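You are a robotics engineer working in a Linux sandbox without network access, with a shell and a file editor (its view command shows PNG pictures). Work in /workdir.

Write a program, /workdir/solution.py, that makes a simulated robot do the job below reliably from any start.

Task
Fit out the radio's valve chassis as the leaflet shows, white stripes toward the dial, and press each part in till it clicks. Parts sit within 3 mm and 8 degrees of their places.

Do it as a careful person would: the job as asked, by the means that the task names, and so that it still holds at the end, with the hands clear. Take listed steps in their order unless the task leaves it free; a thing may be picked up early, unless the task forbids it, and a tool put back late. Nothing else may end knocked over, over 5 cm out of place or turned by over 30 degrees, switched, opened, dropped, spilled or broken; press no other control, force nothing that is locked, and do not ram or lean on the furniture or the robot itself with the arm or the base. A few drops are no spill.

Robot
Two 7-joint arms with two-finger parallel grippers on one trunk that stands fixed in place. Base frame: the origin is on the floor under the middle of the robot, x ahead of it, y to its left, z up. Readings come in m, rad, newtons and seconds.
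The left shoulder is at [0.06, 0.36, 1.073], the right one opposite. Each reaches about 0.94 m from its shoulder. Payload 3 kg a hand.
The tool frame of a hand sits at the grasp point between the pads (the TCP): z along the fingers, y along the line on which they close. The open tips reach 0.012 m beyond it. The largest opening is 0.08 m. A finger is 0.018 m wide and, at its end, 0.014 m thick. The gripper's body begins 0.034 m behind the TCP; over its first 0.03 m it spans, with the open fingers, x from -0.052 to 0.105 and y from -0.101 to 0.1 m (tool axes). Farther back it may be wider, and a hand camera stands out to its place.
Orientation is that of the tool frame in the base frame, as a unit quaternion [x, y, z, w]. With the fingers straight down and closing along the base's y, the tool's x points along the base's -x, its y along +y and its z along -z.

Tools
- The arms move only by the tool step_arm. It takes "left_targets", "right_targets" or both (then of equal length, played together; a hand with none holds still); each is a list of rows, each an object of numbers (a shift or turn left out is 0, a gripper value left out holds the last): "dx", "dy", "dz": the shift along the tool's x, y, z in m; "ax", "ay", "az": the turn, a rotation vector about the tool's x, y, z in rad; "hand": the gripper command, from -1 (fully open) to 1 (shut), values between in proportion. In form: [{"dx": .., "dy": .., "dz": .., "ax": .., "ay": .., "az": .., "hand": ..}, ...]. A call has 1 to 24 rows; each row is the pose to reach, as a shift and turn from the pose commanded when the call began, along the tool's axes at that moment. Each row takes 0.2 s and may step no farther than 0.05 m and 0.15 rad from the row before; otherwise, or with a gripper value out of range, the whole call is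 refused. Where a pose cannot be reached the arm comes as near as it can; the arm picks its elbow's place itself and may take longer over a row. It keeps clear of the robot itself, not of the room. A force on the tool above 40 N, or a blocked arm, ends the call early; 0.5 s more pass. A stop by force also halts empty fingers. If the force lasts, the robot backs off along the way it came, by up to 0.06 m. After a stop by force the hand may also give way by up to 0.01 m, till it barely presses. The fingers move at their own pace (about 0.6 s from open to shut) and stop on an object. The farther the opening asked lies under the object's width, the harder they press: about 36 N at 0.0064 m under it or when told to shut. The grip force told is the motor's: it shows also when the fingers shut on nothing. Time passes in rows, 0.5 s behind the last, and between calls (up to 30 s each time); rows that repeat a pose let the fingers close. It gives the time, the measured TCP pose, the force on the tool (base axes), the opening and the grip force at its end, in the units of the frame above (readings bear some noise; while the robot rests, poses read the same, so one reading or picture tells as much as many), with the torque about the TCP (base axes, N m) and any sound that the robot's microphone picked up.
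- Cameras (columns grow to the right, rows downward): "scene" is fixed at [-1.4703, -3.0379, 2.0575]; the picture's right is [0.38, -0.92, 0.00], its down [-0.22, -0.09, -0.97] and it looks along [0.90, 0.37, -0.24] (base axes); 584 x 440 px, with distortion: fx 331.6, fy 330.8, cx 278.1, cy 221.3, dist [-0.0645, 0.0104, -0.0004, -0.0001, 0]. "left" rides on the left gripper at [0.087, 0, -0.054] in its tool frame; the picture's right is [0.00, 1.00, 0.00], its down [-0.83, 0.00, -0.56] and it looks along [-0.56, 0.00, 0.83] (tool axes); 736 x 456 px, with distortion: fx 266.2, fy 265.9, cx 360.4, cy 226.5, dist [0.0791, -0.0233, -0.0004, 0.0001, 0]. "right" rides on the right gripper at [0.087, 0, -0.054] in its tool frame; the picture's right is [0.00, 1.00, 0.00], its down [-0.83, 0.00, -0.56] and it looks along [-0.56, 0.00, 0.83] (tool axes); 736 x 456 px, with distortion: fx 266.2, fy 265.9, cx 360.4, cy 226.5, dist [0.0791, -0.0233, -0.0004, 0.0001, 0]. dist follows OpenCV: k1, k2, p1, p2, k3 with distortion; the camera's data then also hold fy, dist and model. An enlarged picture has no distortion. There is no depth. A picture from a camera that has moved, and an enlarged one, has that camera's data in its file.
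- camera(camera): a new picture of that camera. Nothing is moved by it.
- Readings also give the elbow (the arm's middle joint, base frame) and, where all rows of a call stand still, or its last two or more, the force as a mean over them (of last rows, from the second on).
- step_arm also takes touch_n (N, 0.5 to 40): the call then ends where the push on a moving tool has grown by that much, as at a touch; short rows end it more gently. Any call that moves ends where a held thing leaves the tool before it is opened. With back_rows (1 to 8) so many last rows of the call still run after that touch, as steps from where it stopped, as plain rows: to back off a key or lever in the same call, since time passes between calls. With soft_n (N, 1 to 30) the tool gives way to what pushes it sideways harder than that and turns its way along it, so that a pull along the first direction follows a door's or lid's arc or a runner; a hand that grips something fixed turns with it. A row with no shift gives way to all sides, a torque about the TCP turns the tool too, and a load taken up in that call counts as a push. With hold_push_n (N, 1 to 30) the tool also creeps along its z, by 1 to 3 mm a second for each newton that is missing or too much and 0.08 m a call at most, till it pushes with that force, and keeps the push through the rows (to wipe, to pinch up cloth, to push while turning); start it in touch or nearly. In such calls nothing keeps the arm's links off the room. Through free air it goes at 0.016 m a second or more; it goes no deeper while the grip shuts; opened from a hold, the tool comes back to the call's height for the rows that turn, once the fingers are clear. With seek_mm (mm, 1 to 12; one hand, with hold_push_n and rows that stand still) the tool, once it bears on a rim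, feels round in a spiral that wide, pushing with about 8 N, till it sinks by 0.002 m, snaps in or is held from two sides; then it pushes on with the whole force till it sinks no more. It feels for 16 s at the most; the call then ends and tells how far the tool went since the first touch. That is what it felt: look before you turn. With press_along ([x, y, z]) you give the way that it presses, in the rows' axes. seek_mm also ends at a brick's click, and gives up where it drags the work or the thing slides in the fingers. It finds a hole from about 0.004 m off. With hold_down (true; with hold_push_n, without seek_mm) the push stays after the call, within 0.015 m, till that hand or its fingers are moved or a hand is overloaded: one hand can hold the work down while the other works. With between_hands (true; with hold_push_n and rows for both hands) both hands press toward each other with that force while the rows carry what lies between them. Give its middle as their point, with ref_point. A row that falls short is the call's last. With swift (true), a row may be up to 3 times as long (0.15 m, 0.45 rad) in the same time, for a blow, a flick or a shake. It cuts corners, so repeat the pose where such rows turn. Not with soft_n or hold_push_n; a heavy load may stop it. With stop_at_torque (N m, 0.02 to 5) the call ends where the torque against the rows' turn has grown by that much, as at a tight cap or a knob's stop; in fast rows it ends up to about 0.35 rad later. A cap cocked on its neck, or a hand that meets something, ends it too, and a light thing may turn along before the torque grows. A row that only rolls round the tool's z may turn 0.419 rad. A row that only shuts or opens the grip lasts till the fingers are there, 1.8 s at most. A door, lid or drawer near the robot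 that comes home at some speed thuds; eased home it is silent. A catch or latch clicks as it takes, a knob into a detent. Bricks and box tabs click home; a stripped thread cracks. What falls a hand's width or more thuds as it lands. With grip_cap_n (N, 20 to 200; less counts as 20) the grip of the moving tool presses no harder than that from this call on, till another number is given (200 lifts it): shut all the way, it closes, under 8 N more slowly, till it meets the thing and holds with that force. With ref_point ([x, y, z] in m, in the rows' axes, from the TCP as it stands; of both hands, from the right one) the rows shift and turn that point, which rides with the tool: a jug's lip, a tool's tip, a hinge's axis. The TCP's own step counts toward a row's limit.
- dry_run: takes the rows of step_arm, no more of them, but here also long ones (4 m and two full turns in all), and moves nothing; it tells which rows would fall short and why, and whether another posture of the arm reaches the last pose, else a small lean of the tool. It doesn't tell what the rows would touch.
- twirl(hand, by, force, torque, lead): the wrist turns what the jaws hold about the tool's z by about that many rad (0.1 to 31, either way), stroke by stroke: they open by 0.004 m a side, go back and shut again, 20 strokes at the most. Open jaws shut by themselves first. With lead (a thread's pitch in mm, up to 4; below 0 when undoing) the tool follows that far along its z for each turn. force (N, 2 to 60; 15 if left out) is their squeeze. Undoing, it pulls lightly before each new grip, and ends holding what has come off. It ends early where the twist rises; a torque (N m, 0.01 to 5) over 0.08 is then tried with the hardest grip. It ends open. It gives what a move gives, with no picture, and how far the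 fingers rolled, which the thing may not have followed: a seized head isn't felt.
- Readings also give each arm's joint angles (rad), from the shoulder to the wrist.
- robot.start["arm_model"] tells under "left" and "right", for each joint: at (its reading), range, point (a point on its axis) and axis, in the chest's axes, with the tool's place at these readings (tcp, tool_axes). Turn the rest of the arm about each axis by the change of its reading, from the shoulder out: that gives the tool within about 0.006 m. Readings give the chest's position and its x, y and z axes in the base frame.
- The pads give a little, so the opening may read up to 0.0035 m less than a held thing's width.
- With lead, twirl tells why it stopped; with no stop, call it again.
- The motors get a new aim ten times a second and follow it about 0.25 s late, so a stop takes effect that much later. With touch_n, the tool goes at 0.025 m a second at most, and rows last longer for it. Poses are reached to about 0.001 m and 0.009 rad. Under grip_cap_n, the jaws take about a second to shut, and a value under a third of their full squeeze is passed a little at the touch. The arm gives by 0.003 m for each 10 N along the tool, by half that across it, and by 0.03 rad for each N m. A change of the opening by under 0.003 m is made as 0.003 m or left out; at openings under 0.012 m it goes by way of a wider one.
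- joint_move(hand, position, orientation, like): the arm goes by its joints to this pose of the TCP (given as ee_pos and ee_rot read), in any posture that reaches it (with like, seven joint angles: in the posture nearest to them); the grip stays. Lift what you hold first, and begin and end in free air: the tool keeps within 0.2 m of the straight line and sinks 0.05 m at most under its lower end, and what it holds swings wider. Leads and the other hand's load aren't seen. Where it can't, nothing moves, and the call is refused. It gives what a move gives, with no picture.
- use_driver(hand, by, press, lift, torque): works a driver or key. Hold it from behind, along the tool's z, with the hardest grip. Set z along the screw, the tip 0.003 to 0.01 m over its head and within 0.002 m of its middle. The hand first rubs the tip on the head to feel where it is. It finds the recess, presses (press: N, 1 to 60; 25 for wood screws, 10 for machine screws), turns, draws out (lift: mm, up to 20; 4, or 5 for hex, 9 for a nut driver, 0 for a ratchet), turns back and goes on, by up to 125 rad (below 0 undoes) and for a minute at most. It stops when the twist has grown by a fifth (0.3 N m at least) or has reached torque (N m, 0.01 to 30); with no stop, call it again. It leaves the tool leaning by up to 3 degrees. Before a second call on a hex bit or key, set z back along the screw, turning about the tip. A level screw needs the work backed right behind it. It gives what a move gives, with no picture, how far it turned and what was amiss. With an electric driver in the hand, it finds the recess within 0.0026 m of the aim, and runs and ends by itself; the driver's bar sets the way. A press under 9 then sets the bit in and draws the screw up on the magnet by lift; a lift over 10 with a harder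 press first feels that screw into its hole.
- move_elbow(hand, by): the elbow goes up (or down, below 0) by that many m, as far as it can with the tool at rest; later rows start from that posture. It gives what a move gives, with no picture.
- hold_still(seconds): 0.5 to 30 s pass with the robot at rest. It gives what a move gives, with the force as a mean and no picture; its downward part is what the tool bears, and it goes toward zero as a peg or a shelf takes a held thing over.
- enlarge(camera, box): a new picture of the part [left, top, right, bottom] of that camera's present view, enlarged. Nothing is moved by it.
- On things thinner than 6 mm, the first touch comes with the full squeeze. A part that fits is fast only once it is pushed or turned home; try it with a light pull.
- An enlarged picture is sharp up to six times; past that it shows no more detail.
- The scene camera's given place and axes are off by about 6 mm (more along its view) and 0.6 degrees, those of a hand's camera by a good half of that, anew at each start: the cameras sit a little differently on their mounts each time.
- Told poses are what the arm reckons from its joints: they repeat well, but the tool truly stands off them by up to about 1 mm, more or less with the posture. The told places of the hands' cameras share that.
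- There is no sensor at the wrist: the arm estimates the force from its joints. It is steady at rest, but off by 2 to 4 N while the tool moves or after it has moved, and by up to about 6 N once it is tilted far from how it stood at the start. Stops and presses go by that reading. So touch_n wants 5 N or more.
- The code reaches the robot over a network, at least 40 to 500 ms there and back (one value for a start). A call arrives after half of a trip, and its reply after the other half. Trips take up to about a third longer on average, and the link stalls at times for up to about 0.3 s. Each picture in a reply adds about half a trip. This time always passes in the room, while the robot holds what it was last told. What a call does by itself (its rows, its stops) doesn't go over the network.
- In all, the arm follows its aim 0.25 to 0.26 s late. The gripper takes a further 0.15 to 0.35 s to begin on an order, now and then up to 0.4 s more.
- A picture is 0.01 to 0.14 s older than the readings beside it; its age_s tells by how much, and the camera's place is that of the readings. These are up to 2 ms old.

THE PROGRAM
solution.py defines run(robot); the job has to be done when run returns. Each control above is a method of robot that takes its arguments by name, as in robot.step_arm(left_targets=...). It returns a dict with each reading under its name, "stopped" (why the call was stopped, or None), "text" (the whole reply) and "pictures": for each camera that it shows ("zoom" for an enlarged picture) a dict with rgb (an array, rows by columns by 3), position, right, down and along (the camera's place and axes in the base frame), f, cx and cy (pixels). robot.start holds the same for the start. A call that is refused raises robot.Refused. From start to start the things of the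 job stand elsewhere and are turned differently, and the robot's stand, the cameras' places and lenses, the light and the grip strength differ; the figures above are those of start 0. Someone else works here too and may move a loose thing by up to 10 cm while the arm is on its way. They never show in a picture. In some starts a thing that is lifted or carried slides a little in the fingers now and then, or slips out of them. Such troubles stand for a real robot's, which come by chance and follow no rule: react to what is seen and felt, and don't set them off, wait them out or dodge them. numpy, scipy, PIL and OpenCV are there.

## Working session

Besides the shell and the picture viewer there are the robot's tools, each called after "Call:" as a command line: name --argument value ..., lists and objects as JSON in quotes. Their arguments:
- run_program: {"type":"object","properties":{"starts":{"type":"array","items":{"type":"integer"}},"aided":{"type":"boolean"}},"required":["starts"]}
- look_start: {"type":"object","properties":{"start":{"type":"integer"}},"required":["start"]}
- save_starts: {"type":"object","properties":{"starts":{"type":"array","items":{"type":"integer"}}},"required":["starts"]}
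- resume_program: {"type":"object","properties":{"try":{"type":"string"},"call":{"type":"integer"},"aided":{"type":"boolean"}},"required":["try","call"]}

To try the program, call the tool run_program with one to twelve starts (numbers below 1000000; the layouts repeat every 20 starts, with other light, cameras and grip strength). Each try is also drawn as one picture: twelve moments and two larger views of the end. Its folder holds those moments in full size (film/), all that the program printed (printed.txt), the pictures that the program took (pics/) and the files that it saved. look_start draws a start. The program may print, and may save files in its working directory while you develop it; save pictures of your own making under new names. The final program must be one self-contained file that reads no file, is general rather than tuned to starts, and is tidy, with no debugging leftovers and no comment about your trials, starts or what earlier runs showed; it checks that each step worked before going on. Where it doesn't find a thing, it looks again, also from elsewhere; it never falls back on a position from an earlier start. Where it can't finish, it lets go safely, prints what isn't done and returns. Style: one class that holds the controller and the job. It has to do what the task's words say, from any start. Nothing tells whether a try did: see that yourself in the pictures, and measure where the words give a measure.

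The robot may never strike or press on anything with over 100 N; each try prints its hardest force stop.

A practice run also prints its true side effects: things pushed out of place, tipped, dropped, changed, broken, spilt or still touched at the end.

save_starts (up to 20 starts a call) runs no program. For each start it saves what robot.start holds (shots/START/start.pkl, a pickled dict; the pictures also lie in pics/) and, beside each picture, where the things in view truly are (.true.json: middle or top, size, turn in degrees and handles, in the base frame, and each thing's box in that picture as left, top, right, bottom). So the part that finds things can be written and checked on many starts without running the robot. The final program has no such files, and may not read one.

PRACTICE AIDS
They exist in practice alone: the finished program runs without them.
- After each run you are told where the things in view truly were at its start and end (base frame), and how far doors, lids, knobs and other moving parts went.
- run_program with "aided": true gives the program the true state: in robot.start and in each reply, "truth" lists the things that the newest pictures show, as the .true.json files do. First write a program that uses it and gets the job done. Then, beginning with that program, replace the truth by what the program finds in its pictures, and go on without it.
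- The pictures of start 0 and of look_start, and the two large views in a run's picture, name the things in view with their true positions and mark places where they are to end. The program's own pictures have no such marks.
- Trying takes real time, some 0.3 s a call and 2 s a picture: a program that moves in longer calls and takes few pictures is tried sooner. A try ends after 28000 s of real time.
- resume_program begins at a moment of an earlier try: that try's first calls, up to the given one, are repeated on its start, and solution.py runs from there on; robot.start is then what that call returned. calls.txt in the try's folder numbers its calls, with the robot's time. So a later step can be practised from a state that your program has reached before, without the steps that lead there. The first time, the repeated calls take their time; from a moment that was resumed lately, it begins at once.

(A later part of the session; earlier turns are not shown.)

```bash
cd /workdir && sed -n 330,720p main.py
```

```text
        if len(model) < min(4, len(SHAPES[socket].pins) or 4 if socket else 4):
            return None
        weight = np.array([1 if owner == socket else 0.3 for owner in owners])[:, None]

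        def pose(x):
            return frame((*guess[:2, 3] + x[:2], SOCKET_TOP + x[2]), yaw_of(guess) + x[3])

        def misses(x):
            return (self.project(view, apply(pose(x), model)) - pixels) * 500 / view.f

        x = np.zeros(4)
        for scale in (4, 0.4):
            x = least_squares(lambda x: np.r_[(misses(x) * weight).ravel(), x * [10, 10, 400, 8]], x,
                              loss='cauchy', f_scale=scale, x_scale=MM).x
        good = (norm(misses(x), axis=1) < 2.5).sum()
        return pose(x) if good >= 0.7 * len(model) else None

    def adjust(self, sightings):
        """Chassis and camera mount that agree best with the holes seen; None if none do."""
        def misses(x):
            chassis = frame((x[0], x[1], SOCKET_TOP), x[2])
            errors = [(self.project(view, apply(chassis, model), x[3:]) - pixels) * 500 / view.f
                      for view, model, pixels in sightings]
            return np.r_[np.vstack(errors).ravel(), x[3:] * 60]

        start = np.r_[self.chassis[:2, 3], yaw_of(self.chassis), self.mount[self.hand]]
        result = least_squares(misses, start, loss='soft_l1', f_scale=0.3, x_scale=MM)
        if np.quantile(abs(result.fun), 0.9) > 1.2 or abs(result.x[3:]).max() > 0.03:
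            return None
        return frame((*result.x[:2], SOCKET_TOP), result.x[2]), result.x[3:]

    def calibrate(self):
        """Find the chassis from several sides, and with it how the camera sits on the hand."""
        side, sightings = SIDE[self.hand], []
        for back, across, z, yaw, tilt in CALIBRATION_VIEWS:
            x, y = self.chassis[:2, 3]
            self.move(hand_pose((x - back, y + across * side, z), yaw * side * DEG, tilt * DEG), rest=1)
            view = self.look(apply(self.chassis, [(0, 0.15, 0), (0, -0.15, 0)]), 0.06 if sightings else 0.1)
            guess = self.chassis if sightings else self.search_chassis(view, self.chassis)
            model, pixels, _ = self.find_holes(view, guess, 7)
            if len(model) < 22:
                continue
            self.chassis = guess
            result = self.adjust(sightings + [(view, model, pixels)])
            if result:
                self.chassis, self.mount[self.hand] = result
                sightings.append((view, model, pixels))
            if len(sightings) == 4:
                return
        raise RuntimeError('the chassis is not seen')

    def search_board(self, view, guess):
        """The wooden board near guess, as a rectangle redder than the table; None if absent."""
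        best = (0.5, None)
        for turn in range(-24, 25, 2):
            pose = at_height(guess, PLATE) @ frame(yaw=turn * DEG)
            image, points = self.plan_view(view, pose, (280, 270), 2)
            red = np.log(image[..., 0] + 5) - np.log(image[..., 1] + 5)
            if np.isfinite(red).mean() < 0.1:
                break
            wood = np.nan_to_num(np.clip((red - np.nanquantile(red, 0.3)) * 8 - 0.6, 0, 1), nan=0.3)
            core, board, ground = (cv2.boxFilter(wood, -1, (107 + n, 117 + n), normalize=False) for n in (-12, 0, 12))
            score = (board - core - (ground - board)) / 2700 * board / (107 * 117)
            score, points = score[70:-70, 65:-65], points[70:-70, 65:-65]
            if score.max() > best[0] - 0.2:
                found = frame(points.reshape(-1, 3)[score.argmax()], yaw_of(pose)) @ frame((0.003, 0, 0))
                best = (score.max() + 0.2, found)
        return best[1]

    # ---- Finding parts

    @staticmethod
    def outline(shape, eye):
        """Edges of shape that show from eye: points (mm), outward normals, and signs that say
        whether the outside is brighter (1), darker (-1) or either (0)."""
        edges = []

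        def add(points, along, outward, sign, radius=0.0):
            normals = unit(np.cross(along, points - eye))
            normals *= np.sign((normals * outward).sum(-1))[:, None]
            edges.append((points + radius * normals, normals, np.full(len(points), sign)))

        def line(start, end, outward, sign, radius=0.0, gap=1.5):
            along = np.subtract(end, start)
            count = max(2, int(norm(along) / gap))
            add(start + np.outer((np.arange(count) + 0.5) / count, along), along, outward, sign, radius)

        def ring(radius, z):
            angle = np.arange(0, 2 * np.pi, 1.5 / radius)
            outward = np.c_[np.cos(angle), np.sin(angle), 0 * angle]
            return outward * radius + UP * z, outward

        def rim(points, outward, sign):
            add(points, np.cross(UP, outward), outward - UP * 0.1, sign)

        def blocked(points, reach):
            ray = points[:, None] + unit(eye - points)[:, None] * reach[:, None]
            if shape is FUSE:
                return (abs(ray - UP * shape.half[2]) < shape.half - shape.rounding / 2).all(-1).any(1)
            radii, heights = np.transpose(shape.side)
            return (norm(ray[..., :2], axis=-1) < np.interp(ray[..., 2], heights, radii, 0, 0) - 0.25).any(1)

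        if shape is POCKET:
            rim(*ring(POCKET_RADIUS, 0), 1)
            return edges[0]
        if shape is FUSE:
            core, axes = shape.half - shape.rounding, np.eye(3)
            for i, one, other in product(range(3), (1, -1), (1, -1)):
                faces = axes[i - 1] * one, axes[i - 2] * other
                middle = UP * shape.half[2] + sum(faces) * core
                if np.prod([(eye - middle) @ face - shape.rounding for face in faces]) < 0:
                    line(middle - axes[i] * core, middle + axes[i] * core, sum(faces), 0, shape.rounding)
        else:
            for (r0, z0), (r1, z1) in zip(shape.side, shape.side[1:]):
                z, slope = np.arange(z0 + 1, z1 - 0.5, 1.5), (r1 - r0) / (z1 - z0)
                r = r0 + slope * (z - z0)
                cosine = (r + slope * (eye[2] - z)) / norm(eye[:2])
                shows = abs(cosine) < 0.95
                for way in (1, -1):
                    angle = np.arctan2(eye[1], eye[0]) + way * np.arccos(cosine[shows])
                    outward = np.c_[np.cos(angle), np.sin(angle), 0 * angle]
                    add(outward * r[shows, None] + np.outer(z[shows], UP), outward * slope + UP, outward,
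                        int(z0 == 0 and shape is not CAN))
                if z1 > 30 and shape is not CAN:
                    points, outward = ring(r1, z1)
                    grazed = ~blocked(points, np.arange(-21, 22, 2.0))
                    rim(points[grazed], outward[grazed], 0)
            for radius, z in shape.rims:
                rim(*ring(radius, z), 0)
        if shape.pins is FOUR_PINS:
            rim(*ring(15.72, 0.55), 1)
            for y in (1.95, -1.95):
                line((-16.3, y, 1), (-16.3, y, 23), (0, y, 0), -1, gap=0.8)
            line((-16.3, -1.95, 23), (-16.3, 1.95, 23), UP, -1, gap=0.8)
        for pin, way in product(shape.pins, (1, -1)):
            root, across = np.r_[pin, 0], way * unit(np.cross(UP, eye))
            line(root - 13 * UP, root, across, 0, PIN_RADIUS)
            line(root - 13.3 * UP + PIN_RADIUS * across, root - PIN_LENGTH * UP + 0.3 * across, across, 0, gap=1)
        points, normals, signs = (np.concatenate(column) for column in zip(*edges))
        shows = ~blocked(points, np.arange(1, 70, 2.0))
        return points[shows], normals[shows], signs[shows]

    def edges(self, view, shape, pose, grip, free):
        """The outline less what the fingers hide at height grip, and less the pins unless free."""
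        points, normals, signs = self.outline(shape, apply(inv(pose), self.eye(view)[:3, 3]) / MM)
        keep = (points[:, 2] >= 0) | free
        if grip is not None:
            keep &= abs(points[:, 2] - grip) > 13
        return points[keep], normals[keep], signs[keep]

    @staticmethod
    def contrast(inner, outer, signs):
        step = outer - inner
        return np.nan_to_num(np.maximum(np.where(signs, signs * step.mean(-1), norm(step, axis=-1) / 1.7), 0))

    def pixel_size(self, view, pose):
        return norm(pose[:3, 3] - self.eye(view)[:3, 3]) / view.f / MM

    def scan(self, view, shape, poses, gap, grip=None, free=False, stripe=None):
        """Edge evidence for each of the poses, which all show the shape much as the middle one."""
        middle = poses[len(poses) // 2]
        points, normals, signs = self.edges(view, shape, middle, grip, free)
        keep = np.full(len(signs), True) if stripe is None else (signs < 0) == stripe
        keep = np.flatnonzero(keep)[::1 + len(poses) // 3000]
        if not len(keep):
            return np.zeros(len(poses))
        blur = max(0.8, 0.6 * gap / self.pixel_size(view, middle))
        inner, outer = (self.sample(view, apply(poses, (points[keep] + way * gap * normals[keep]) * MM), blur)
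                        for way in (-1, 1))
        edge = self.contrast(inner, outer, signs[keep]) / (np.nan_to_num(inner + outer).mean(-1) / 2 + 30)
        return (edge / (edge + 0.25)).mean(1)

    def fit(self, view, shape, pose, slack, grip=None, free=False):
        """Draw the outline onto the nearest edges. slack (mm, rad) says how far pose may be off.
        Returns the pose and the share of the outline that lies on an edge."""
        pivot, pixel = frame(UP * (grip or 0) * MM), self.pixel_size(view, pose)
        guess, prior = pose @ pivot, np.diag(0.25 / np.square(slack))
        for window in np.maximum((2, 1.2, 0.8, 0.5, 0.4, 0.4), pixel):
            points, normals, signs = self.edges(view, shape, pose, grip, free)
            if len(points) < 10:
                return pose, 0.0
            count = int(5 * window / pixel) + 3
            t = np.arange(-count, count + 1) * pixel / 2
            colours = self.sample(view, apply(pose, (points[:, None] + t[:, None] * normals[:, None]) * MM))
            edge = self.contrast(colours[:, :-4], colours[:, 4:], signs[:, None])
            edge /= np.nan_to_num(colours).mean((1, 2))[:, None] + 30
            before, here, after, t = edge[:, :-2], edge[:, 1:-1], edge[:, 2:], t[3:-3]
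            peaks = ((here >= before) & (here > after)) * here ** 2 / (here ** 2 + 0.08 ** 2)
            best = np.arange(len(points)), (peaks * np.exp(-0.5 * (t / window) ** 2)).argmax(1)
            between = (before - after) / np.minimum(before - 2 * here + after, -1e-6)
            shifts, strength = t[best[1]] + pixel / 4 * np.clip(between[best], -1, 1), peaks[best]
            slopes = np.c_[normals, np.cross(points - pivot[:3, 3] / MM, normals)]
            pull = prior @ (offset(pose @ pivot, guess) / [MM, MM, MM, 1, 1, 1])
            change = np.zeros(6)
            for scale in (1, 0.6, 0.4, 0.3):
                weight = strength / (1 + ((shifts - slopes @ change) / (scale * window)) ** 2) ** 1.5
                change = np.linalg.solve(slopes.T @ (slopes * weight[:, None]) + prior,
                                         slopes.T @ (weight * shifts) + pull)
            pose = pose @ pivot @ frame(change[:3] * MM, turn=change[3:]) @ inv(pivot)
        in_view = np.isfinite(colours).all((1, 2))
        on_edge = strength * (abs(shifts - slopes @ change) < 1.5 * window)
        return pose, on_edge[in_view].sum() / max(in_view.sum(), 0.6 * len(points))

    def spot(self, view, shape, guess, reach, grip=None):
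        """A thing that stands upright within reach mm of guess: its pose and how well it fits."""
        step = 1 if reach < 20 else 2
        towards = guess[:3, 3] - self.eye(view)[:3, 3]
        facing = np.arctan2(towards[1], towards[0])
        shifts = np.mgrid[-reach:reach + 1:step, -reach:reach + 1:step].reshape(2, -1).T
        poses = np.tile(frame(guess[:3, 3], yaw_of(guess) if shape is FUSE else facing), (len(shifts), 1, 1))
        poses[:, :2, 3] += shifts * MM
        pose = poses[self.scan(view, shape, poses, step, grip, stripe=False).argmax()]
        if shape.pins:
            turns = np.arange(-72, 73, 3) if shape is not FUSE else np.arange(-24, 25, 3)
            poses = np.array([pose @ frame(yaw=turn * DEG) for turn in turns])
            scores = self.scan(view, shape, poses, 1, grip, stripe=shape is not FUSE)
            pose = poses[scores.argmax()] if scores.max() > 0.3 else frame(pose[:3, 3], yaw_of(guess))
        else:
            pose = frame(pose[:3, 3], yaw_of(guess))
        fits = [self.fit(view, shape, start, (2, 2, 0.02, 1e-4, 1e-4, 0.05), grip) for start in (guess, pose)]
        pose, quality = max(fits, key=lambda found: found[1])
        return frame(pose[:3, 3], yaw_of(pose) if shape.pins else yaw_of(guess)), quality

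    def measure_held(self, view):
        """Update how the part sits in the fingers, where it may have slid or swung."""
        held, tool = self.held, self.tool(self.hand)
        shape = SHAPES[held.name]
        poses = np.array([tool @ frame(turn=[0, swing * DEG, 0]) @ frame((shift * MM, 0, 0))
                          @ held.pose @ frame(-UP * slide * MM)
                          for slide in np.arange(-3, 22, 1.5) for swing in range(-14, 15, 2)
                          for shift in (-3, 0, 3)])
        poses[len(poses) // 2] = tool @ held.pose
        grip = inv(held.pose)[2, 3] / MM
        tries = [tool @ held.pose, *poses[np.argsort(-self.scan(view, shape, poses, 1, grip, True))[:3]]]
        fits = [self.fit(view, shape, pose, (2, 2, 2, 0.03, 0.03, 0.05), (inv(pose) @ tool)[2, 3] / MM, True)
                for pose in tries]
        pose, quality = max(fits, key=lambda found: found[1] + 0.02 * (found is fits[0]))
        if quality < 0.4:
            return False
        if shape is CAN:
            pose = pose @ frame(yaw=offset(pose, tries[0])[5])
        held.pose = inv(tool) @ pose
        return True

    # ---- The map of the table

    def seat(self, name):
        z = DECK if SHAPES[name] is CAN else SOCKET_TOP
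        return self.chassis @ frame(np.r_[SOCKETS[name], 0] * MM + UP * (z - SOCKET_TOP))

    def store(self, name):
        board, x, y, turn = STORES[name]
        return at_height(self.boards[board] @ frame((x * MM, y * MM, 0), turn * DEG),
                         RACK if SHAPES[name].pins else PLATE)

    def overview(self, place, attempt):
        """A picture from high up of the surroundings of place, from another side each attempt."""
        yaw = (0, -25, 25)[attempt % 3] * SIDE[self.hand] * DEG
        position = place[:2, 3] - 0.12 * np.array([np.cos(yaw), np.sin(yaw)])
        self.swing(hand_pose((position[0], min(position[1], 0.48), 1.05), yaw, 0))
        return self.look(place[:3, 3], 0.25)

    def survey_board(self, board):
        """Find a board; the parts on it go with it."""
        self.use('left' if board == 'valves' else 'right')
        guess = self.boards.get(board, frame((0.74, 0.44 if board == 'valves' else -0.2, PLATE)))
        for attempt in range(3):
            found = self.search_board(self.overview(guess, attempt), guess)
            if found is not None:
                break
        else:
            raise RuntimeError(f'the board of {board} is not seen')
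        if board not in self.boards:
            self.boards[board] = found
            self.loose.update({name: self.store(name) for name in STORES if STORES[name][0] == board})
        elif not near(found, guess, 0.008, 4 * DEG):
            self.boards[board] = found
            for name, pose in self.loose.items():
                if abs(offset(guess, pose)[:2]).max() < 0.11:
                    self.loose[name] = found @ inv(guess) @ pose

    def support(self, points):
        """Height of what lies under each point."""
        heights = np.full(len(points), TABLE)
        for board in self.boards.values():
            x, y, _ = apply(inv(board), points).T
            heights[(abs(x) < 0.115) & (abs(y) < 0.105)] = PLATE
            heights[(abs(x + 0.038) < 0.073) & (abs(y) < 0.1)] = RACK
        x, y, _ = apply(inv(self.chassis), points).T
        heights[(abs(x) < 0.08) & (abs(y) < 0.178)] = DECK
        return heights

    def search_part(self, name):
        """Look for a part that is not where it was last seen."""
        shape, last = SHAPES[name], self.loose[name]
        for board in sorted(self.boards, key=lambda board: norm(offset(self.boards[board], last)[:2]))[:1]:
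            self.survey_board(board)
        for attempt in range(3):
            view = self.overview(self.loose[name], attempt)
            guesses = [self.loose[name], self.seat(name), self.store(name)]
            if shape is CAN:
                guesses += self.can_places(view, name)
            fits = [self.spot(view, shape, guess, 8) for guess in guesses]
            others = [pose for other, pose in self.places().items() if other != name and SHAPES[other] is shape]
            fits = [found for found in fits if not any(near(found[0], pose, 0.02, 4) for pose in others)]
            pose, quality = max(fits, key=lambda found: found[1], default=(last, 0))
            if quality > 0.55:
                self.loose[name] = pose
                return
        raise RuntimeError('it is not found')

    def can_places(self, view, name):
        """The likeliest spots round its last place where a can stands."""
        last = self.loose[name]
        shifts = np.mgrid[-140:141:2.5, -140:141:2.5, 0:1].reshape(3, -1).T * MM
        points = last[:3, 3] + shifts
        towards = points - self.eye(view)[:3, 3]
        places = []
        for z in (TABLE, PLATE, RACK):
            poses = np.array([frame((x, y, z), yaw) for (x, y, _), yaw
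                              in zip(points, np.arctan2(towards[:, 1], towards[:, 0]))])
            scores = self.scan(view, CAN, poses, 2) * (self.support(points) == z)
            for _ in range(3):
                best = scores.argmax()
                if scores[best] > 0:
                    places.append(frame(poses[best, :3, 3], yaw_of(last)))
                scores[norm(points - points[best], axis=1) < 0.03] = 0
        return places

    def places(self):
        return {**self.loose, **{name: self.seat(name) for name in self.fitted}}

    # ---- Planning a grip

    @staticmethod
    def box_points(low, high, gap=10):
        """Points on the top and the sides of a box."""
        axes = [np.linspace(a, b, int((b - a) / gap) + 2) for a, b in zip(low, high)]
        points = np.stack(np.meshgrid(*axes), -1).reshape(-1, 3)
        return points[(points[:, :2] == low[:2]).any(1) | (points == high).any(1)] * MM

    def skin(self, shape):
        if shape is FUSE:
            return self.box_points((-8, -17, 0), (8, 17, 32))
        radii, heights = np.transpose(shape.side)
        z = np.unique(np.r_[np.arange(0, heights[-1], 8), heights])
        ring = np.exp(1j * np.arange(16) * np.pi / 8) * np.interp(z, heights, radii)[:, None]
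        return np.c_[ring.real.ravel(), ring.imag.ravel(), np.repeat(z, 16)] * MM

    def obstacles(self, but):
        chassis = [self.box_points((10, -166, -18), (74, -106, 37)),
                   self.box_points((-80, -178, -40), (80, 178, -18), 14)]
        chassis += [self.box_points((x - 16, y - 16, -18), (x + 16, y + 16, 0)) for x, y in SOCKETS.values()]
        points = [apply(self.chassis, np.vstack(chassis))]
        points += [apply(board, self.box_points((-111, -100, 10), (35, 100, 20), 14)) for board in self.boards.values()]
        points += [apply(pose, self.skin(SHAPES[name])) for name, pose in self.places().items() if name != but]
        return np.vstack(points)

    @staticmethod
    def opening(shape):
        return (2 * max(radius for radius, _ in shape.side) + 12) * MM

    @staticmethod
    def clearance(points, tool, opening=None):
        """Least distance from the points to the gripper, or to its body alone."""
        boxes = np.array(PALM_BOXES) * MM
        if opening:
            finger = np.array(FINGER_BOXES) * MM + [0, opening / 2, 0]
            boxes = np.vstack([boxes, finger, finger * [1, -1, 1]])
        local = apply(inv(tool), points)
        local = local[(abs(local - [0.03, 0, -0.06]) < [0.1, 0.12, 0.09]).all(1)]
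        outside = abs(local[:, None] - boxes.mean(1)) - abs(boxes[:, 1] - boxes[:, 0]) / 2
        return (norm(np.maximum(outside, 0), axis=2) + np.minimum(outside.max(2), 0)).min(initial=0.05)

    @staticmethod
    def spare_reach(hand, tool):
        axis = tool[:3, 2]
        wrist = tool[:3, 3] - 0.207 * axis
        if wrist[1] > WRIST_LIMIT_Y:
            return -1.0
        span = wrist - [0.06, 0.36 * SIDE[hand], 1.073]
        return 0.719 - np.hypot(span @ axis, norm(np.cross(span, axis)) - 0.088)

    def plan(self, name, hand, source, target):
        """The grip (tool in the part's frame) with most room and reach at both ends, or None."""
        shape, points = SHAPES[name], self.obstacles(name)
        own, best = self.skin(shape), None
        ends = [(end, points[norm(points[:, :2] - end[:2, 3], axis=1) < 0.17]) for end in (source, target)]
        for height, tilt in product(shape.grips, range(5, 51, 5)):
            headroom = self.clearance(own, hand_pose(UP * height * MM, 0, tilt * DEG))
            if headroom < 0.003:
```

```bash
cd /workdir && sed -n 720,1200p main.py
```

```text
            if headroom < 0.003:
                continue
            for yaw in [0] if shape is FUSE else range(-50, 51, 10):
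                grip = hand_pose(UP * height * MM, yaw * DEG, tilt * DEG)
                reach = min(self.spare_reach(hand, end @ grip) for end, _ in ends)
                if reach < 0.012:
                    continue
                room = min(headroom + 0.003, *(self.clearance(around, end @ grip, self.opening(shape))
                                               for end, around in ends))
                merit = min(room, 0.009) / MM + min(reach, 0.04) * 200 - abs(tilt - 30) / 20 - abs(yaw) / 50
                if room > 0.002 and (best is None or merit > best.merit):
                    best = SimpleNamespace(hand=hand, grip=grip, height=height, merit=merit)
        return best

    def route(self, name):
        """How to bring a part to its seat, or else to where the other hand can take it on."""
        source, seat = self.loose[name], self.seat(name)
        plans = [plan for plan in (self.plan(name, hand, source, seat) for hand in SIDE) if plan]
        if plans:
            return max(plans, key=lambda plan: plan.merit + (plan.hand == 'left')), ('seat', seat)
        for kind, place in self.relay_places(name):
            for first, second in (('right', 'left'), ('left', 'right')):
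                plan = self.plan(name, first, source, place)
                if plan and self.plan(name, second, place, seat):
                    return plan, (kind, place)
        raise RuntimeError('no hand can get at it')

    def relay_places(self, name):
        places = [('pocket', frame(self.store(other)[:3, 3], -10 * DEG)) for other in STORES if SHAPES[other].pins]
        if SHAPES[name] is CAN:
            places.append(('flat', at_height(self.chassis @ frame((-0.15, -0.11, 0)), TABLE)))
        return [(kind, place) for kind, place in places
                if all(norm(pose[:2, 3] - place[:2, 3]) > 0.055 for pose in self.loose.values())]

    # ---- Handling a part

    def check_grip(self):
        if self.held and self.now[f'{self.hand}_width'] < 0.008:
            self.held = None
            raise RuntimeError('it slipped out of the fingers')

    def sight(self, name, guess, reach, grip=None):
        """Look closely at a part that stands near guess."""
        shape = SHAPES[name]
        top = shape.side[-1][1] if grip is None else grip
        view = self.look(apply(guess, [(0, 0, 0), (0, 0, top * MM)]), 0.034)
        pose, quality = self.spot(view, shape, guess, reach, grip)
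        if quality < 0.35:
            raise RuntimeError('it is not where it was expected')
        return pose

    def pick(self, name, plan):
        shape = SHAPES[name]
        self.use(plan.hand)
        top = (shape.side[-1][1] - plan.height) * MM
        tool = self.loose[name] @ plan.grip
        behind = frame(unit(tool[:3, 0] * [1, 1, 0]) * 0.04) @ tool
        self.swing(at_height(behind, TRAVEL_HEIGHT))
        self.go(at_height(behind, max(tool[2, 3] + top + 0.06, 0.95)), opening=self.opening(shape), rest=1)
        self.loose[name] = self.sight(name, self.loose[name], 14)
        tool = self.loose[name] @ plan.grip
        self.go(at_height(tool, self.tool(self.hand)[2, 3]))
        self.go(tool, step=0.01, touch_n=8)
        self.loose[name] = self.sight(name, self.loose[name], 5, plan.height)
        self.settle(self.loose[name] @ plan.grip)
        width = self.set_jaws(0)
        radii, heights = np.transpose(shape.side)
        if abs(width / MM - 2 * np.interp(plan.height, heights, radii)) > 8:
            raise RuntimeError('the fingers did not close on it')
        self.held = SimpleNamespace(name=name, pose=inv(self.tool(self.hand)) @ self.loose[name])

    def lift(self):
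        tool = self.tool(self.hand)
        self.go(raised(tool, 0.025), step=0.008)
        self.go(raised(tool, CARRY_HEIGHT - (tool @ self.held.pose)[2, 3]), step=0.02)

    def aim(self, kind, target, height):
        """Hold the part upright at height over its target, as one picture shows both."""
        name = self.held.name
        for _ in range(4):
            self.go(raised(target, height) @ inv(self.held.pose), step=0.01, rest=1, touch_n=8)
            view = self.look([target[:3, 3] + UP * 0.012, self.tool(self.hand)[:3, 3] - UP * 0.012], 0.022)
            if not self.measure_held(view):
                raise RuntimeError('it is not seen in the fingers')
            if kind == 'seat':
                chassis = self.fit_chassis(view, self.chassis, name)
                if chassis is None:
                    raise RuntimeError('its socket is not seen')
                self.chassis = chassis
                target = self.seat(name)
            elif kind == 'pocket':
                target, quality = self.spot(view, POCKET, target, 10)
                if quality < 0.5:
                    raise RuntimeError('the pocket is not seen')
            if near(self.tool(self.hand) @ self.held.pose, raised(target, height), 0.003, 2 * DEG):
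                break
        return target

    def gap_over(self, target):
        return (self.tool(self.hand) @ self.held.pose)[2, 3] - target[2, 3]

    def push(self, target, force):
        """Straight down, a little past the target, till the push reaches force."""
        tool = self.tool(self.hand)
        self.move(raised(tool, -self.gap_over(target) - 0.002 - force * 0.0007), step=0.002, touch_n=force)
        self.check_grip()
        return self.gap_over(target)

    def lower(self, kind, target):
        """Bring the held part over its target and let it down into it."""
        shape = SHAPES[self.held.name]
        above = at_height(target, CARRY_HEIGHT) @ inv(self.held.pose)
        self.go(above, step=0.03)
        onto_coil = shape is CAN and kind == 'seat'
        if onto_coil:
            target = self.aim(kind, target, 0.1)
        entered = 0.003 if kind != 'seat' else 0.007 if onto_coil else 0.012
        for dx, dy in ((0, 0), (0, 0), (1, 0), (-1, 0), (0, 1), (0, -1), (2, 0), (-2, 0)):
            target = self.aim(kind, target, 0.03 if onto_coil else 0.05 if shape is CAN else 0.042)
            self.settle(target @ frame((dx * 0.0012, dy * 0.0012, 0.02)) @ inv(self.held.pose))
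            if self.push(target, 6) < entered or self.push(target, 10) < entered:
                return target
        raise RuntimeError('it does not go in')

    def press_home(self, seat):
        for force in (22, 28, 34):
            self.push(seat, force)
            if self.clicked:
                return

    def release(self):
        name = self.held.name
        pose = self.tool(self.hand) @ self.held.pose
        self.loose[name] = frame(pose[:3, 3], yaw_of(pose))
        self.held = None
        self.set_jaws(self.opening(SHAPES[name]))

    def carry(self, name):
        """One trip of a part. Returns whether it is home."""
        plan, (kind, target) = self.route(name)
        in_socket = near(self.loose[name], self.seat(name), 0.006, 10 * DEG)
        self.pick(name, plan)
        self.clicked = False
        if not in_socket:
            self.lift()
            target = self.lower(kind, target)
        if kind == 'seat':
            self.press_home(target)
        gap, grip = self.gap_over(target), inv(self.held.pose)[2, 3] / MM
        self.release()
        self.loose[name] = self.sight(name, target, 5, grip)
        self.go(raised(self.tool(self.hand), 0.03), step=0.01)
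        self.rise()
        if kind != 'seat':
            return False
        if not (self.clicked or (in_socket and gap < 0.0015)):
            raise RuntimeError('it did not click')
        if not near(self.loose[name], target, 0.003, 8 * DEG):
            raise RuntimeError('it does not sit right')
        return True

    def put_back(self):
        """Set the held part down where it was taken from."""
        name = self.held.name
        source = self.loose[name]
        try:
            self.lift()
            self.lower('pocket' if SHAPES[name].pins else 'flat', source)
        except RuntimeError:
            if self.held:
                self.push(source, 6)
        if self.held:
            self.release()

    def survey_chassis(self):
        self.use('left')
        for attempt in range(3):
            view = self.overview(self.chassis, attempt)
            chassis = self.fit_chassis(view, self.search_chassis(view, self.chassis))
            if chassis is not None:
                self.chassis = at_height(chassis, SOCKET_TOP)
                return
        raise RuntimeError('the chassis is not seen')

    def fit_part(self, name):
        troubles, lost = 0, False
        for _ in range(10):
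            try:
                if lost:
                    self.survey_chassis()
                    self.search_part(name)
                    lost = False
                if self.carry(name):
                    self.fitted.append(name)
                    del self.loose[name]
                    return True
            except (RuntimeError, self.robot.Refused) as trouble:
                print(f'{name}: {trouble}')
                if self.held:
                    self.put_back()
                if self.hand:
                    self.set_jaws(self.opening(SHAPES[name]))
                    self.rise()
                troubles, lost = troubles + 1, True
                if troubles == 5:
                    break
        return False

    def survey(self):
        for hand in SIDE:
            self.use(hand)
        for hand, board in (('right', 'coils'), ('left', 'valves')):
            self.use(hand)
            self.swing(hand_pose((0.62, 0.12 + 0.2 * SIDE[hand], 1.05), 0, 0))
            self.set_jaws(0.08)
            self.calibrate()
            self.survey_board(board)

    def do_job(self):
        for _ in range(3):
            try:
                self.survey()
            except (RuntimeError, self.robot.Refused) as trouble:
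                print(f'survey: {trouble}')
            else:
                all(self.fit_part(name) for name in SOCKETS)
                break
        self.park()
        missing = [name for name in SOCKETS if name not in self.fitted]
        print('Not fitted: ' + ', '.join(missing) if missing else 'All parts are fitted.')


def run(robot):
    ChassisFitter(robot).do_job()
```

```bash
cd /workdir && cat devfoot.py mkdev.sh ds.py t6.py
```

```text
# ======== DEV ========
import pickle, sys, time, traceback
np.set_printoptions(precision=1, suppress=True, linewidth=200)
_f = open('dev.txt', 'w')
def L(*a): print(*a, file=_f, flush=True)
KEY={'gold':'gold radio','red':'red radio','grey':'grey radio','tall':'tall clear','round':'round clear','green':'green coil','orange':'orange coil','blue':'blue capacitor','fuse':'white fuse','back can':'screening can','front can':'screening can'}
def d6(A,B): return offset(B,A)/[MM,MM,MM,DEG,DEG,DEG]
def ps(T): return f'[{T[0,3]*1000:.1f} {T[1,3]*1000:.1f} {T[2,3]*1000:.1f} y{yaw_of(T)/DEG:.1f}]'
class Dev(ChassisFitter):
    log=[];truth=None;name=None
    def look(s,points,margin):
        o=s.robot.enlarge;r={}
        class W:
            def enlarge(_,**k): r.update(o(**k));return r
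        rb=s.robot;s.robot=W()
        try: v=super().look(points,margin)
        finally: s.robot=rb
        s.truth=r.get('truth');s.idx=len(s.log)
        s.log.append(dict(tag=sys._getframe(1).f_code.co_name+' '+str(s.name),h=s.hand,pic=r['pictures']['zoom'],truth=s.truth,tool=s.tool(s.hand),mount=dict(s.mount),chassis=s.chassis,boards=dict(s.boards),loose=dict(s.loose),fitted=list(s.fitted),held=s.held and (s.held.name,s.held.pose)))
        return v
    def err(s,name,T):
        ts=[t for t in s.truth or [] if KEY[name] in t['name']]
        if not ts: return ''
        t=min(ts,key=lambda t:norm(np.array(t['centre'][:2])-T[:2,3]));H=t['foot_top_z'][1]-t['foot_top_z'][0];pin=.016*bool(SHAPES[name].pins)
        c=apply(T,[0,0,H/2-pin])
        return f"err{(c-t['centre'])*1000} yaw{(yaw_of(T)/DEG-t['yaw']-90+180)%360-180:.0f} tilt{t['tilt']}"
    def call(s,control,**k):
        st=super().call(control,**k)
        for l in s.now['text'].split('\n'):
            if 'heard' in l or 'leant' in l or ('stopped' in l and 'as much as was asked' not in l) or ':' not in l: L('   >',l[:150],'t',s.now['time'])
        return st
    def calibrate(s):
        super().calibrate();L('cal',s.hand,s.mount[s.hand]*1000,ps(s.chassis),'n',s.idx)
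    def survey_board(s,b):
        super().survey_board(b);L('board',b,ps(s.boards[b]),'#',s.idx)
    def route(s,name):
        s.name=name;t=time.time();p,(k,T)=super().route(name)
        L(name,p.hand,k,'h',p.height,'yaw %.0f tilt %.0f'%(yaw_of(p.grip@frame(turn=[0,np.pi,0]))/DEG,np.degrees(np.arccos(-p.grip[2,2]))),'merit %.1f'%p.merit,'cpu %.0f'%(time.time()-t),'t',s.now['time']);return p,(k,T)
    def spot(s,view,shape,guess,reach,grip=None):
        T,q=super().spot(view,shape,guess,reach,grip)
        L('  spot#%d'%s.idx,'pocket' if shape is POCKET else '',d6(T,guess)[[0,1,5]],'q%.2f'%q,'' if shape is POCKET else s.err(s.name,T));return T,q
    def fit(s,*a,**k):
        r=super().fit(*a,**k);s.qs=getattr(s,'qs',[])[-3:]+[r[1]];return r
    def measure_held(s,view):
        a=s.held.pose;ok=super().measure_held(view)
        L('  held#%d'%s.idx,d6(s.held.pose,a),'q%.2f'%max(s.qs),s.err(s.name,s.tool(s.hand)@s.held.pose),'w',s.now[s.hand+'_width']);return ok
    def fit_chassis(s,view,guess,socket=None):
        C=super().fit_chassis(view,guess,socket);S=frame(np.r_[SOCKETS[socket or 'red'],0]*MM)
        L('  chassis',None if C is None else d6(C@S,guess@S)[[0,1,2,5]]);return C
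    def push(s,target,force):
        g=super().push(target,force);L('  push',force,'gap %.1f'%(g*1000),s.now[s.hand+'_ft_force']);return g
    def survey(s):
        super().survey()
        s.swing(hand_pose((.66,.13,1.08),0,35*DEG));s.look([1.04,.13,.88],.16)
def run(robot):
    d=Dev(robot)
    try: d.do_job()
    except Exception: print(traceback.format_exc())
    pickle.dump(d.log,open('log.pkl','wb'))
cd /workdir; cat main.py devfoot.py > solution.py; python -m py_compile solution.py
import pickle,numpy as np,cv2
from mont import mont
np.set_printoptions(precision=2,suppress=True,linewidth=200)
RUNS={0:'011_start0',1:'009_start1',2:'011_start2',3:'011_start3',4:'011_start4',6:'010_start6',**{s:f'012_start{s}' for s in (5,7,8,9,10,11,12,13)}}
def load(s): return pickle.load(open(f'/workdir/runs/{RUNS[s]}/log.pkl','rb'))
def bgr(l): return np.ascontiguousarray(l['pic']['rgb'][::-1,::-1,::-1])
def tr(l,name): return [t for t in l['truth'] or [] if name in t['name'] and t['centre'][2]>.7]
from vis import *
MOUNT=pickle.load(open('/workdir/mounts.pkl','rb'))
KEY={'gold':'gold','red':'red radio','grey':'grey','tall':'tall','round':'round','green':'green coil','orange':'orange','blue':'blue','fuse':'fuse','can0':'screening','can1':'screening'}
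def mk(st,cls=None):
    v=(cls or V)();v.mount={h:MOUNT[st,h] for h in('left','right')};return v
def true_pose(l,n):
    ts=tr(l,KEY[n])
    if not ts: return None
    t=min(ts,key=lambda t:np.linalg.norm(np.array(t['centre'][:2])-l['tool'][0][:2]))
    return frame([*t['centre'][:2],t['foot_top_z'][0]+(0 if 'can' in n else .016)],np.radians(t['yaw']+90))
def overlay(v,w,crop=True,gam=.65):
    P,g,r,wt,Q=v.dbg;uv=v.project(w,P);k=2
    im=cv2.resize((255*(w.rgb[...,::-1]/255)**gam).astype(np.uint8),None,fx=k,fy=k,interpolation=cv2.INTER_CUBIC)
    for a,rr,ww in zip((uv+.5)*k-.5,r,wt): cv2.circle(im,tuple(int(x*8) for x in a),12,(0,255,0) if abs(rr)<.35 and ww>.3 else (0,0,255),-1,cv2.LINE_AA,3)
    if crop:
        lo=np.clip(uv.min(0)*k-30,0,None).astype(int);hi=(uv.max(0)*k+30).astype(int);im=im[lo[1]:hi[1],lo[0]:hi[0]]
    return np.ascontiguousarray(im[::-1,::-1])
def diff(A,B):
    return np.r_[(A[:3,3]-B[:3,3])*1000@B[:3,:3],np.degrees(Rotation.from_matrix(B[:3,:3].T@A[:3,:3]).as_rotvec())]
def draw(v,w,shape,T,grip=None,free=False,k=2,pad=30,gam=.65):
    P,N,sg=v.edges(w,shape,T,grip,free);uv=v.project(w,apply(T,P*MM))
    im=cv2.resize((255*(w.rgb[...,::-1]/255)**gam).astype(np.uint8),None,fx=k,fy=k,interpolation=cv2.INTER_CUBIC)
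    for a in (uv+.5)*k-.5: cv2.circle(im,tuple(int(np.clip(x,-1e4,1e4)*8) for x in a),9,(0,255,0),-1,cv2.LINE_AA,3)
    lo=np.clip(uv.min(0)*k-pad,0,np.array(im.shape[1::-1])-50).astype(int);hi=np.maximum(uv.max(0)*k+pad,lo+50).astype(int)
    return np.ascontiguousarray(im[lo[1]:hi[1],lo[0]:hi[0]][::-1,::-1])
from ds import *
import main,time,collections
from main import *
def mk2(st,L):
    v=ChassisFitter.__new__(ChassisFitter);v.mount={h:MOUNT[st,h] for h in SIDE};v.fitted=[];v.boards={};v.loose={};return v
NM={'can0':'back can','can1':'front can'}
if __name__=='__main__':
  D=collections.defaultdict(list);rng=np.random.default_rng(0)
  for st in RUNS:
    L=load(st);v=mk2(st,L);o=f'{st}'
    for i,nm,g in((0,'coil board',-.2),(3,'valve board',.44)):
        t=tr(L[i],nm)[0];B=frame([*t['centre'][:2],.752],np.radians(t['yaw']+90))
        F=v.search_board(v.view_of(L[i]['h'],L[i]['pic']),frame((.74,g,.752)));o+=str(None if F is None else diff(F,B)[[0,1,5]].round())
    print(o,end=' ')
    for l in L:
        tag,_,n=l['tag'].partition(' ')
        if tag not in('hover','pre','done'): continue
        T=true_pose(l,n)
        if T is None or st==11 and n=='can0': continue
        w=v.view_of(l['h'],l['pic']);hh=(l['tool'][0][2]-T[2,3])*1000;r=10 if tag!='pre' else 3
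        G=T@frame(np.r_[rng.uniform(-r,r,2),0]*MM,rng.normal()*.08)
        F,q=v.spot(w,SHAPES[NM.get(n,n)],G,14 if tag!='pre' else 5,hh if tag=='pre' else None)
        d=diff(F,T)[[0,1,5]]*[1,1,'can' not in n];D[n,tag].append(np.r_[d,q])
        if norm(d[:2])>3 or abs(d[2])>3 or q<.4: print('\n  ',st,l['tag'],d,round(q,2),end='')
  print()
  for a in sorted(D):
    x=np.array(D[a]);print(*a,x.mean(0)[:3].round(1),x.std(0)[:3].round(1),'q%.2f'%x[:,3].min(),end=' |\n'[a[1]!='pre':][:2] if a[1]=='pre' else ' | ') if 0 else print(*a,x.mean(0)[:3].round(1),x.std(0)[:3].round(1),'q%.2f'%x[:,3].min(),end='\n' if a[1]=='pre' else ' | ')
```

```bash
cd /workdir && tail -n 62 runs/013_start14/dev.txt | cut -c1-170 | head -40; python t6.py 2>&1 | tail -n 13
```

```text
  push 6 gap 2.1 [-1.8, 0.1, -0.5]
   > heard: snap t 431.5
  push 22 gap 0.9 [-3.4, 1.3, -0.8]
  spot#50  [ 0.6  0.1 -0.5] q0.84 err[ 0.5  0.2 -0.3] yaw-0 tilt0
tall left seat h 92 yaw 40 tilt 30 merit 16.2 cpu 0 t 436.8
  spot#51  [-0.2 -0.2  0.7] q0.61 err[0.5 0.3 0. ] yaw1 tilt0
  spot#52  [-0.1 -0.3  1. ] q0.65 err[ 0.7  0.  -0. ] yaw2 tilt0
  held#53 [ 0.3  0.8 -0.5  0.6  0.2 -2.1] q0.85 err[ 0.8  0.4 -0.1] yaw-0 tilt1 w 0.0355
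  chassis [0.9 0.1 0.1 0.2]
  held#54 [ 0.1  0.  -0.3  0.  -0.1 -0.7] q0.87 err[ 0.2 -0.1 -0.7] yaw-0 tilt1 w 0.0355
  chassis [-0.1 -0.   0.1 -0.2]
  push 6 gap 0.9 [0.2, 0.3, 1.7]
   > heard: snap t 475.1
  push 22 gap -0.0 [-1.8, 0.3, 1.2]
  spot#55  [-0.  -0.1  2.8] q0.77 err[ 1.   0.  -0.2] yaw2 tilt0
fuse right seat h 23 yaw 0 tilt 30 merit 16.8 cpu 0 t 480.0
  spot#56  [ 1.1  0.5 -0.9] q0.80 err[-0.1 -0.2 -0. ] yaw0 tilt0
  spot#57  [ 1.6 -0.2 -0. ] q0.88 err[ 1.6 -0.1  0. ] yaw0 tilt0
   > stopped in row 3 (right hand): the held thing left the tool; the commanded pose is now the measured one t 502.1
  chassis [-0.7 -0.2  0.1  0.1]
board coils [756.9 -209.2 752.0 y10.0] # 59
  spot#60  [  1.4   7.4 -17.8] q0.50 err[-27.2  -2.6 -16. ] yaw0 tilt90
  spot#60  [ 3.2 -0.6 -1. ] q0.44 err[ 50.7 189.4  16. ] yaw10 tilt90
  spot#60  [ 2.2 -0.7 -8.2] q0.47 err[-27.8 -11.2 -16. ] yaw11 tilt90
  spot#61  [ 0.2 -1.3 -0.5] q0.43 err[-27.  -11.4 -16. ] yaw18 tilt90
  spot#61  [ 9.1 -3.6  0.4] q0.51 err[ 56.7 186.6  16. ] yaw12 tilt90
  spot#61  [ 2.6 -8.2 -5.4] q0.41 err[-26.1 -18.5 -16. ] yaw14 tilt90
  spot#62  [  1.3   4.4 -11.9] q0.53 err[-26.9  -5.6 -16. ] yaw6 tilt90
  spot#62  [ 3.5 -0.2 -0.6] q0.42 err[ 50.9 189.8  16. ] yaw11 tilt90
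  spot#62  [ 4.1  3.9 -5.5] q0.53 err[-26.7  -6.3 -16. ] yaw14 tilt90
  chassis [-0.2  0.  -0.1 -0. ]
board coils [756.9 -209.2 752.0 y10.0] # 64
  spot#65  [ -0.1   2.7 -18.1] q0.52 err[-28.   -7.5 -16. ] yaw-0 tilt90
  spot#65  [ 8.3 -1.  -0. ] q0.41 err[ 55.5 189.2  16. ] yaw11 tilt90
  spot#65  [  2.6   3.  -19.7] q0.53 err[-28.   -7.4 -16. ] yaw-1 tilt90
  spot#66  [-7.1  4.3 -3.6] q0.42 err[-35.1  -7.  -16. ] yaw14 tilt90
  spot#66  [ 9.  -3.5  1. ] q0.47 err[ 56.3 186.8  16. ] yaw12 tilt90
  spot#66  [-4.9  4.5  3.2] q0.41 err[-35.6  -7.3 -16. ] yaw22 tilt90
  spot#67  [  0.8   4.7 -11.2] q0.53 err[-27.4  -5.3 -16. ] yaw7 tilt90
  spot#67  [ 3.4  0.2 -0.3] q0.42 err[ 50.6 190.2  16. ] yaw11 tilt90
   13 hover tall [-0.05 -0.97  3.01] 0.69
   13 pre fuse [-3.87  0.58 -7.65] 0.75
blue done [ 0.  -0.7  0.3] [0.7 0.5 0.7] q0.80 | blue hover [-0.6 -0.7 -0.2] [0.6 0.4 2.9] q0.92 | blue pre [-0.6 -0.5  0.2] [0.6 0.4 0.3] q0.89
can0 done [ 0.1 -0.1  0. ] [0.5 0.8 0. ] q0.73 | can0 hover [-0.1 -0.1  0. ] [0.6 0.9 0. ] q0.65 | can0 pre [-0.1  0.   0. ] [0.5 0.8 0. ] q0.69
can1 done [-0.4 -0.5  0. ] [1.9 2.3 0. ] q0.03 | can1 hover [-0.1 -0.   0. ] [0.6 0.9 0. ] q0.68 | can1 pre [0.  0.1 0. ] [0.7 0.9 0. ] q0.46
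fuse done [-0.3  0.7  0.1] [0.6 0.7 0.5] q0.88 | fuse hover [-0.2  0.3  0.2] [0.7 0.8 0.6] q0.71 | fuse pre [-0.8  0.6 -1. ] [2.2 0.9 5.1] q0.67
gold done [-0.4 -0.7  0.1] [0.6 0.6 0.7] q0.85 | gold hover [-0.2 -0.7 -0. ] [0.6 0.4 0.5] q0.83 | gold pre [-0.2 -0.5 -0.4] [0.6 0.4 1.3] q0.86
green done [-0.4 -0.1  0.3] [0.7 0.9 1.1] q0.89 | green hover [-0.6 -0.   0.1] [0.6 1.1 0.4] q0.88 | green pre [-0.1 -0.   0.1] [0.6 1.  0.4] q0.88
grey done [ 0.1 -0.5  0.2] [0.5 0.4 0.3] q0.86 | grey hover [ 0.3 -0.6  0. ] [0.6 0.4 0.4] q0.86 | grey pre [ 0.2 -0.4 -0.1] [0.6 0.4 0.2] q0.87
orange done [-0.1 -0.6  0.1] [0.6 0.3 0.3] q0.88 | orange hover [-0.1 -0.8  0.3] [0.6 0.6 0.3] q0.89 | orange pre [ 0.1 -0.7  0. ] [0.6 0.6 0.4] q0.87
red done [-0.1 -0.7  0.1] [0.6 0.5 0.4] q0.89 | red hover [-0.2 -0.6 -0.1] [0.5 0.4 0.3] q0.84 | red pre [-0.2 -0.5  0.2] [0.5 0.5 0.4] q0.87
round done [-0.3 -0.7 -0.2] [0.6 0.6 0.5] q0.70 | round hover [ 0.1 -0.5  0.2] [0.5 0.3 0.7] q0.73 | round pre [-0.  -0.2  0.3] [0.7 0.4 0.5] q0.80
tall done [ 0.1 -0.4  0.7] [0.5 0.6 0.6] q0.70 | tall hover [ 0.1 -0.5  1.3] [0.6 0.6 0.9] q0.67 | tall pre [ 0.1 -0.4  1.2] [0.6 0.5 0.8] q0.68
```

```bash
cd /workdir && cat mont.py; nproc; free -g; df -h /workdir | tail -1; du -sh runs/013_start14; ls runs/013_start14; tail -n 40 runs/013_start14/calls.txt | cut -c1-120 | head -30
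```

```text
import cv2, numpy as np, sys
def mont(ims, cols, size=None, labels=None):
    if size is None: size=(max(i.shape[1] for i in ims), max(i.shape[0] for i in ims))
    out=[]
    for k,i in enumerate(ims):
        s=min(size[0]/i.shape[1], size[1]/i.shape[0])
        j=cv2.resize(i,None,fx=s,fy=s,interpolation=cv2.INTER_AREA if s<1 else cv2.INTER_CUBIC)
        c=np.zeros((size[1],size[0],3),np.uint8); j=j[:size[1],:size[0]]; c[:j.shape[0],:j.shape[1]]=j
        if labels: cv2.putText(c,str(labels[k]),(4,16),0,0.55,(0,255,255),1,cv2.LINE_AA)
        out.append(c)
    while len(out)%cols: out.append(np.zeros_like(out[0]))
    return np.vstack([np.hstack(out[r:r+cols]) for r in range(0,len(out),cols)])
2
               total        used        free      shared  buff/cache   available
Mem:               3           0           2           0           1           3
Swap:              0           0           0
/dev/vda        252G  3.8G   78G   5% /
116M	runs/013_start14
calls.txt
dev.txt
film
film.png
log.pkl
pics
printed.txt
solution.py
310 535.0 s joint_move
311 537.5 s joint_move
312 537.6 s enlarge
313 539.7 s joint_move
314 539.9 s enlarge
315 541.5 s joint_move
316 541.7 s enlarge
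317 544.0 s joint_move
318 544.1 s enlarge
319 546.6 s step_arm
320 549.5 s joint_move
321 552.4 s joint_move
322 552.5 s enlarge
323 556.4 s joint_move
324 558.8 s joint_move
325 558.9 s enlarge
326 561.1 s joint_move
327 561.2 s enlarge
328 562.9 s joint_move
329 563.0 s enlarge
330 565.4 s joint_move
331 565.5 s enlarge
332 567.3 s step_arm
333 569.4 s joint_move
334 572.3 s joint_move
335 572.4 s enlarge
336 576.4 s joint_move
337 578.1 s joint_move
338 578.2 s enlarge
339 579.6 s joint_move
```

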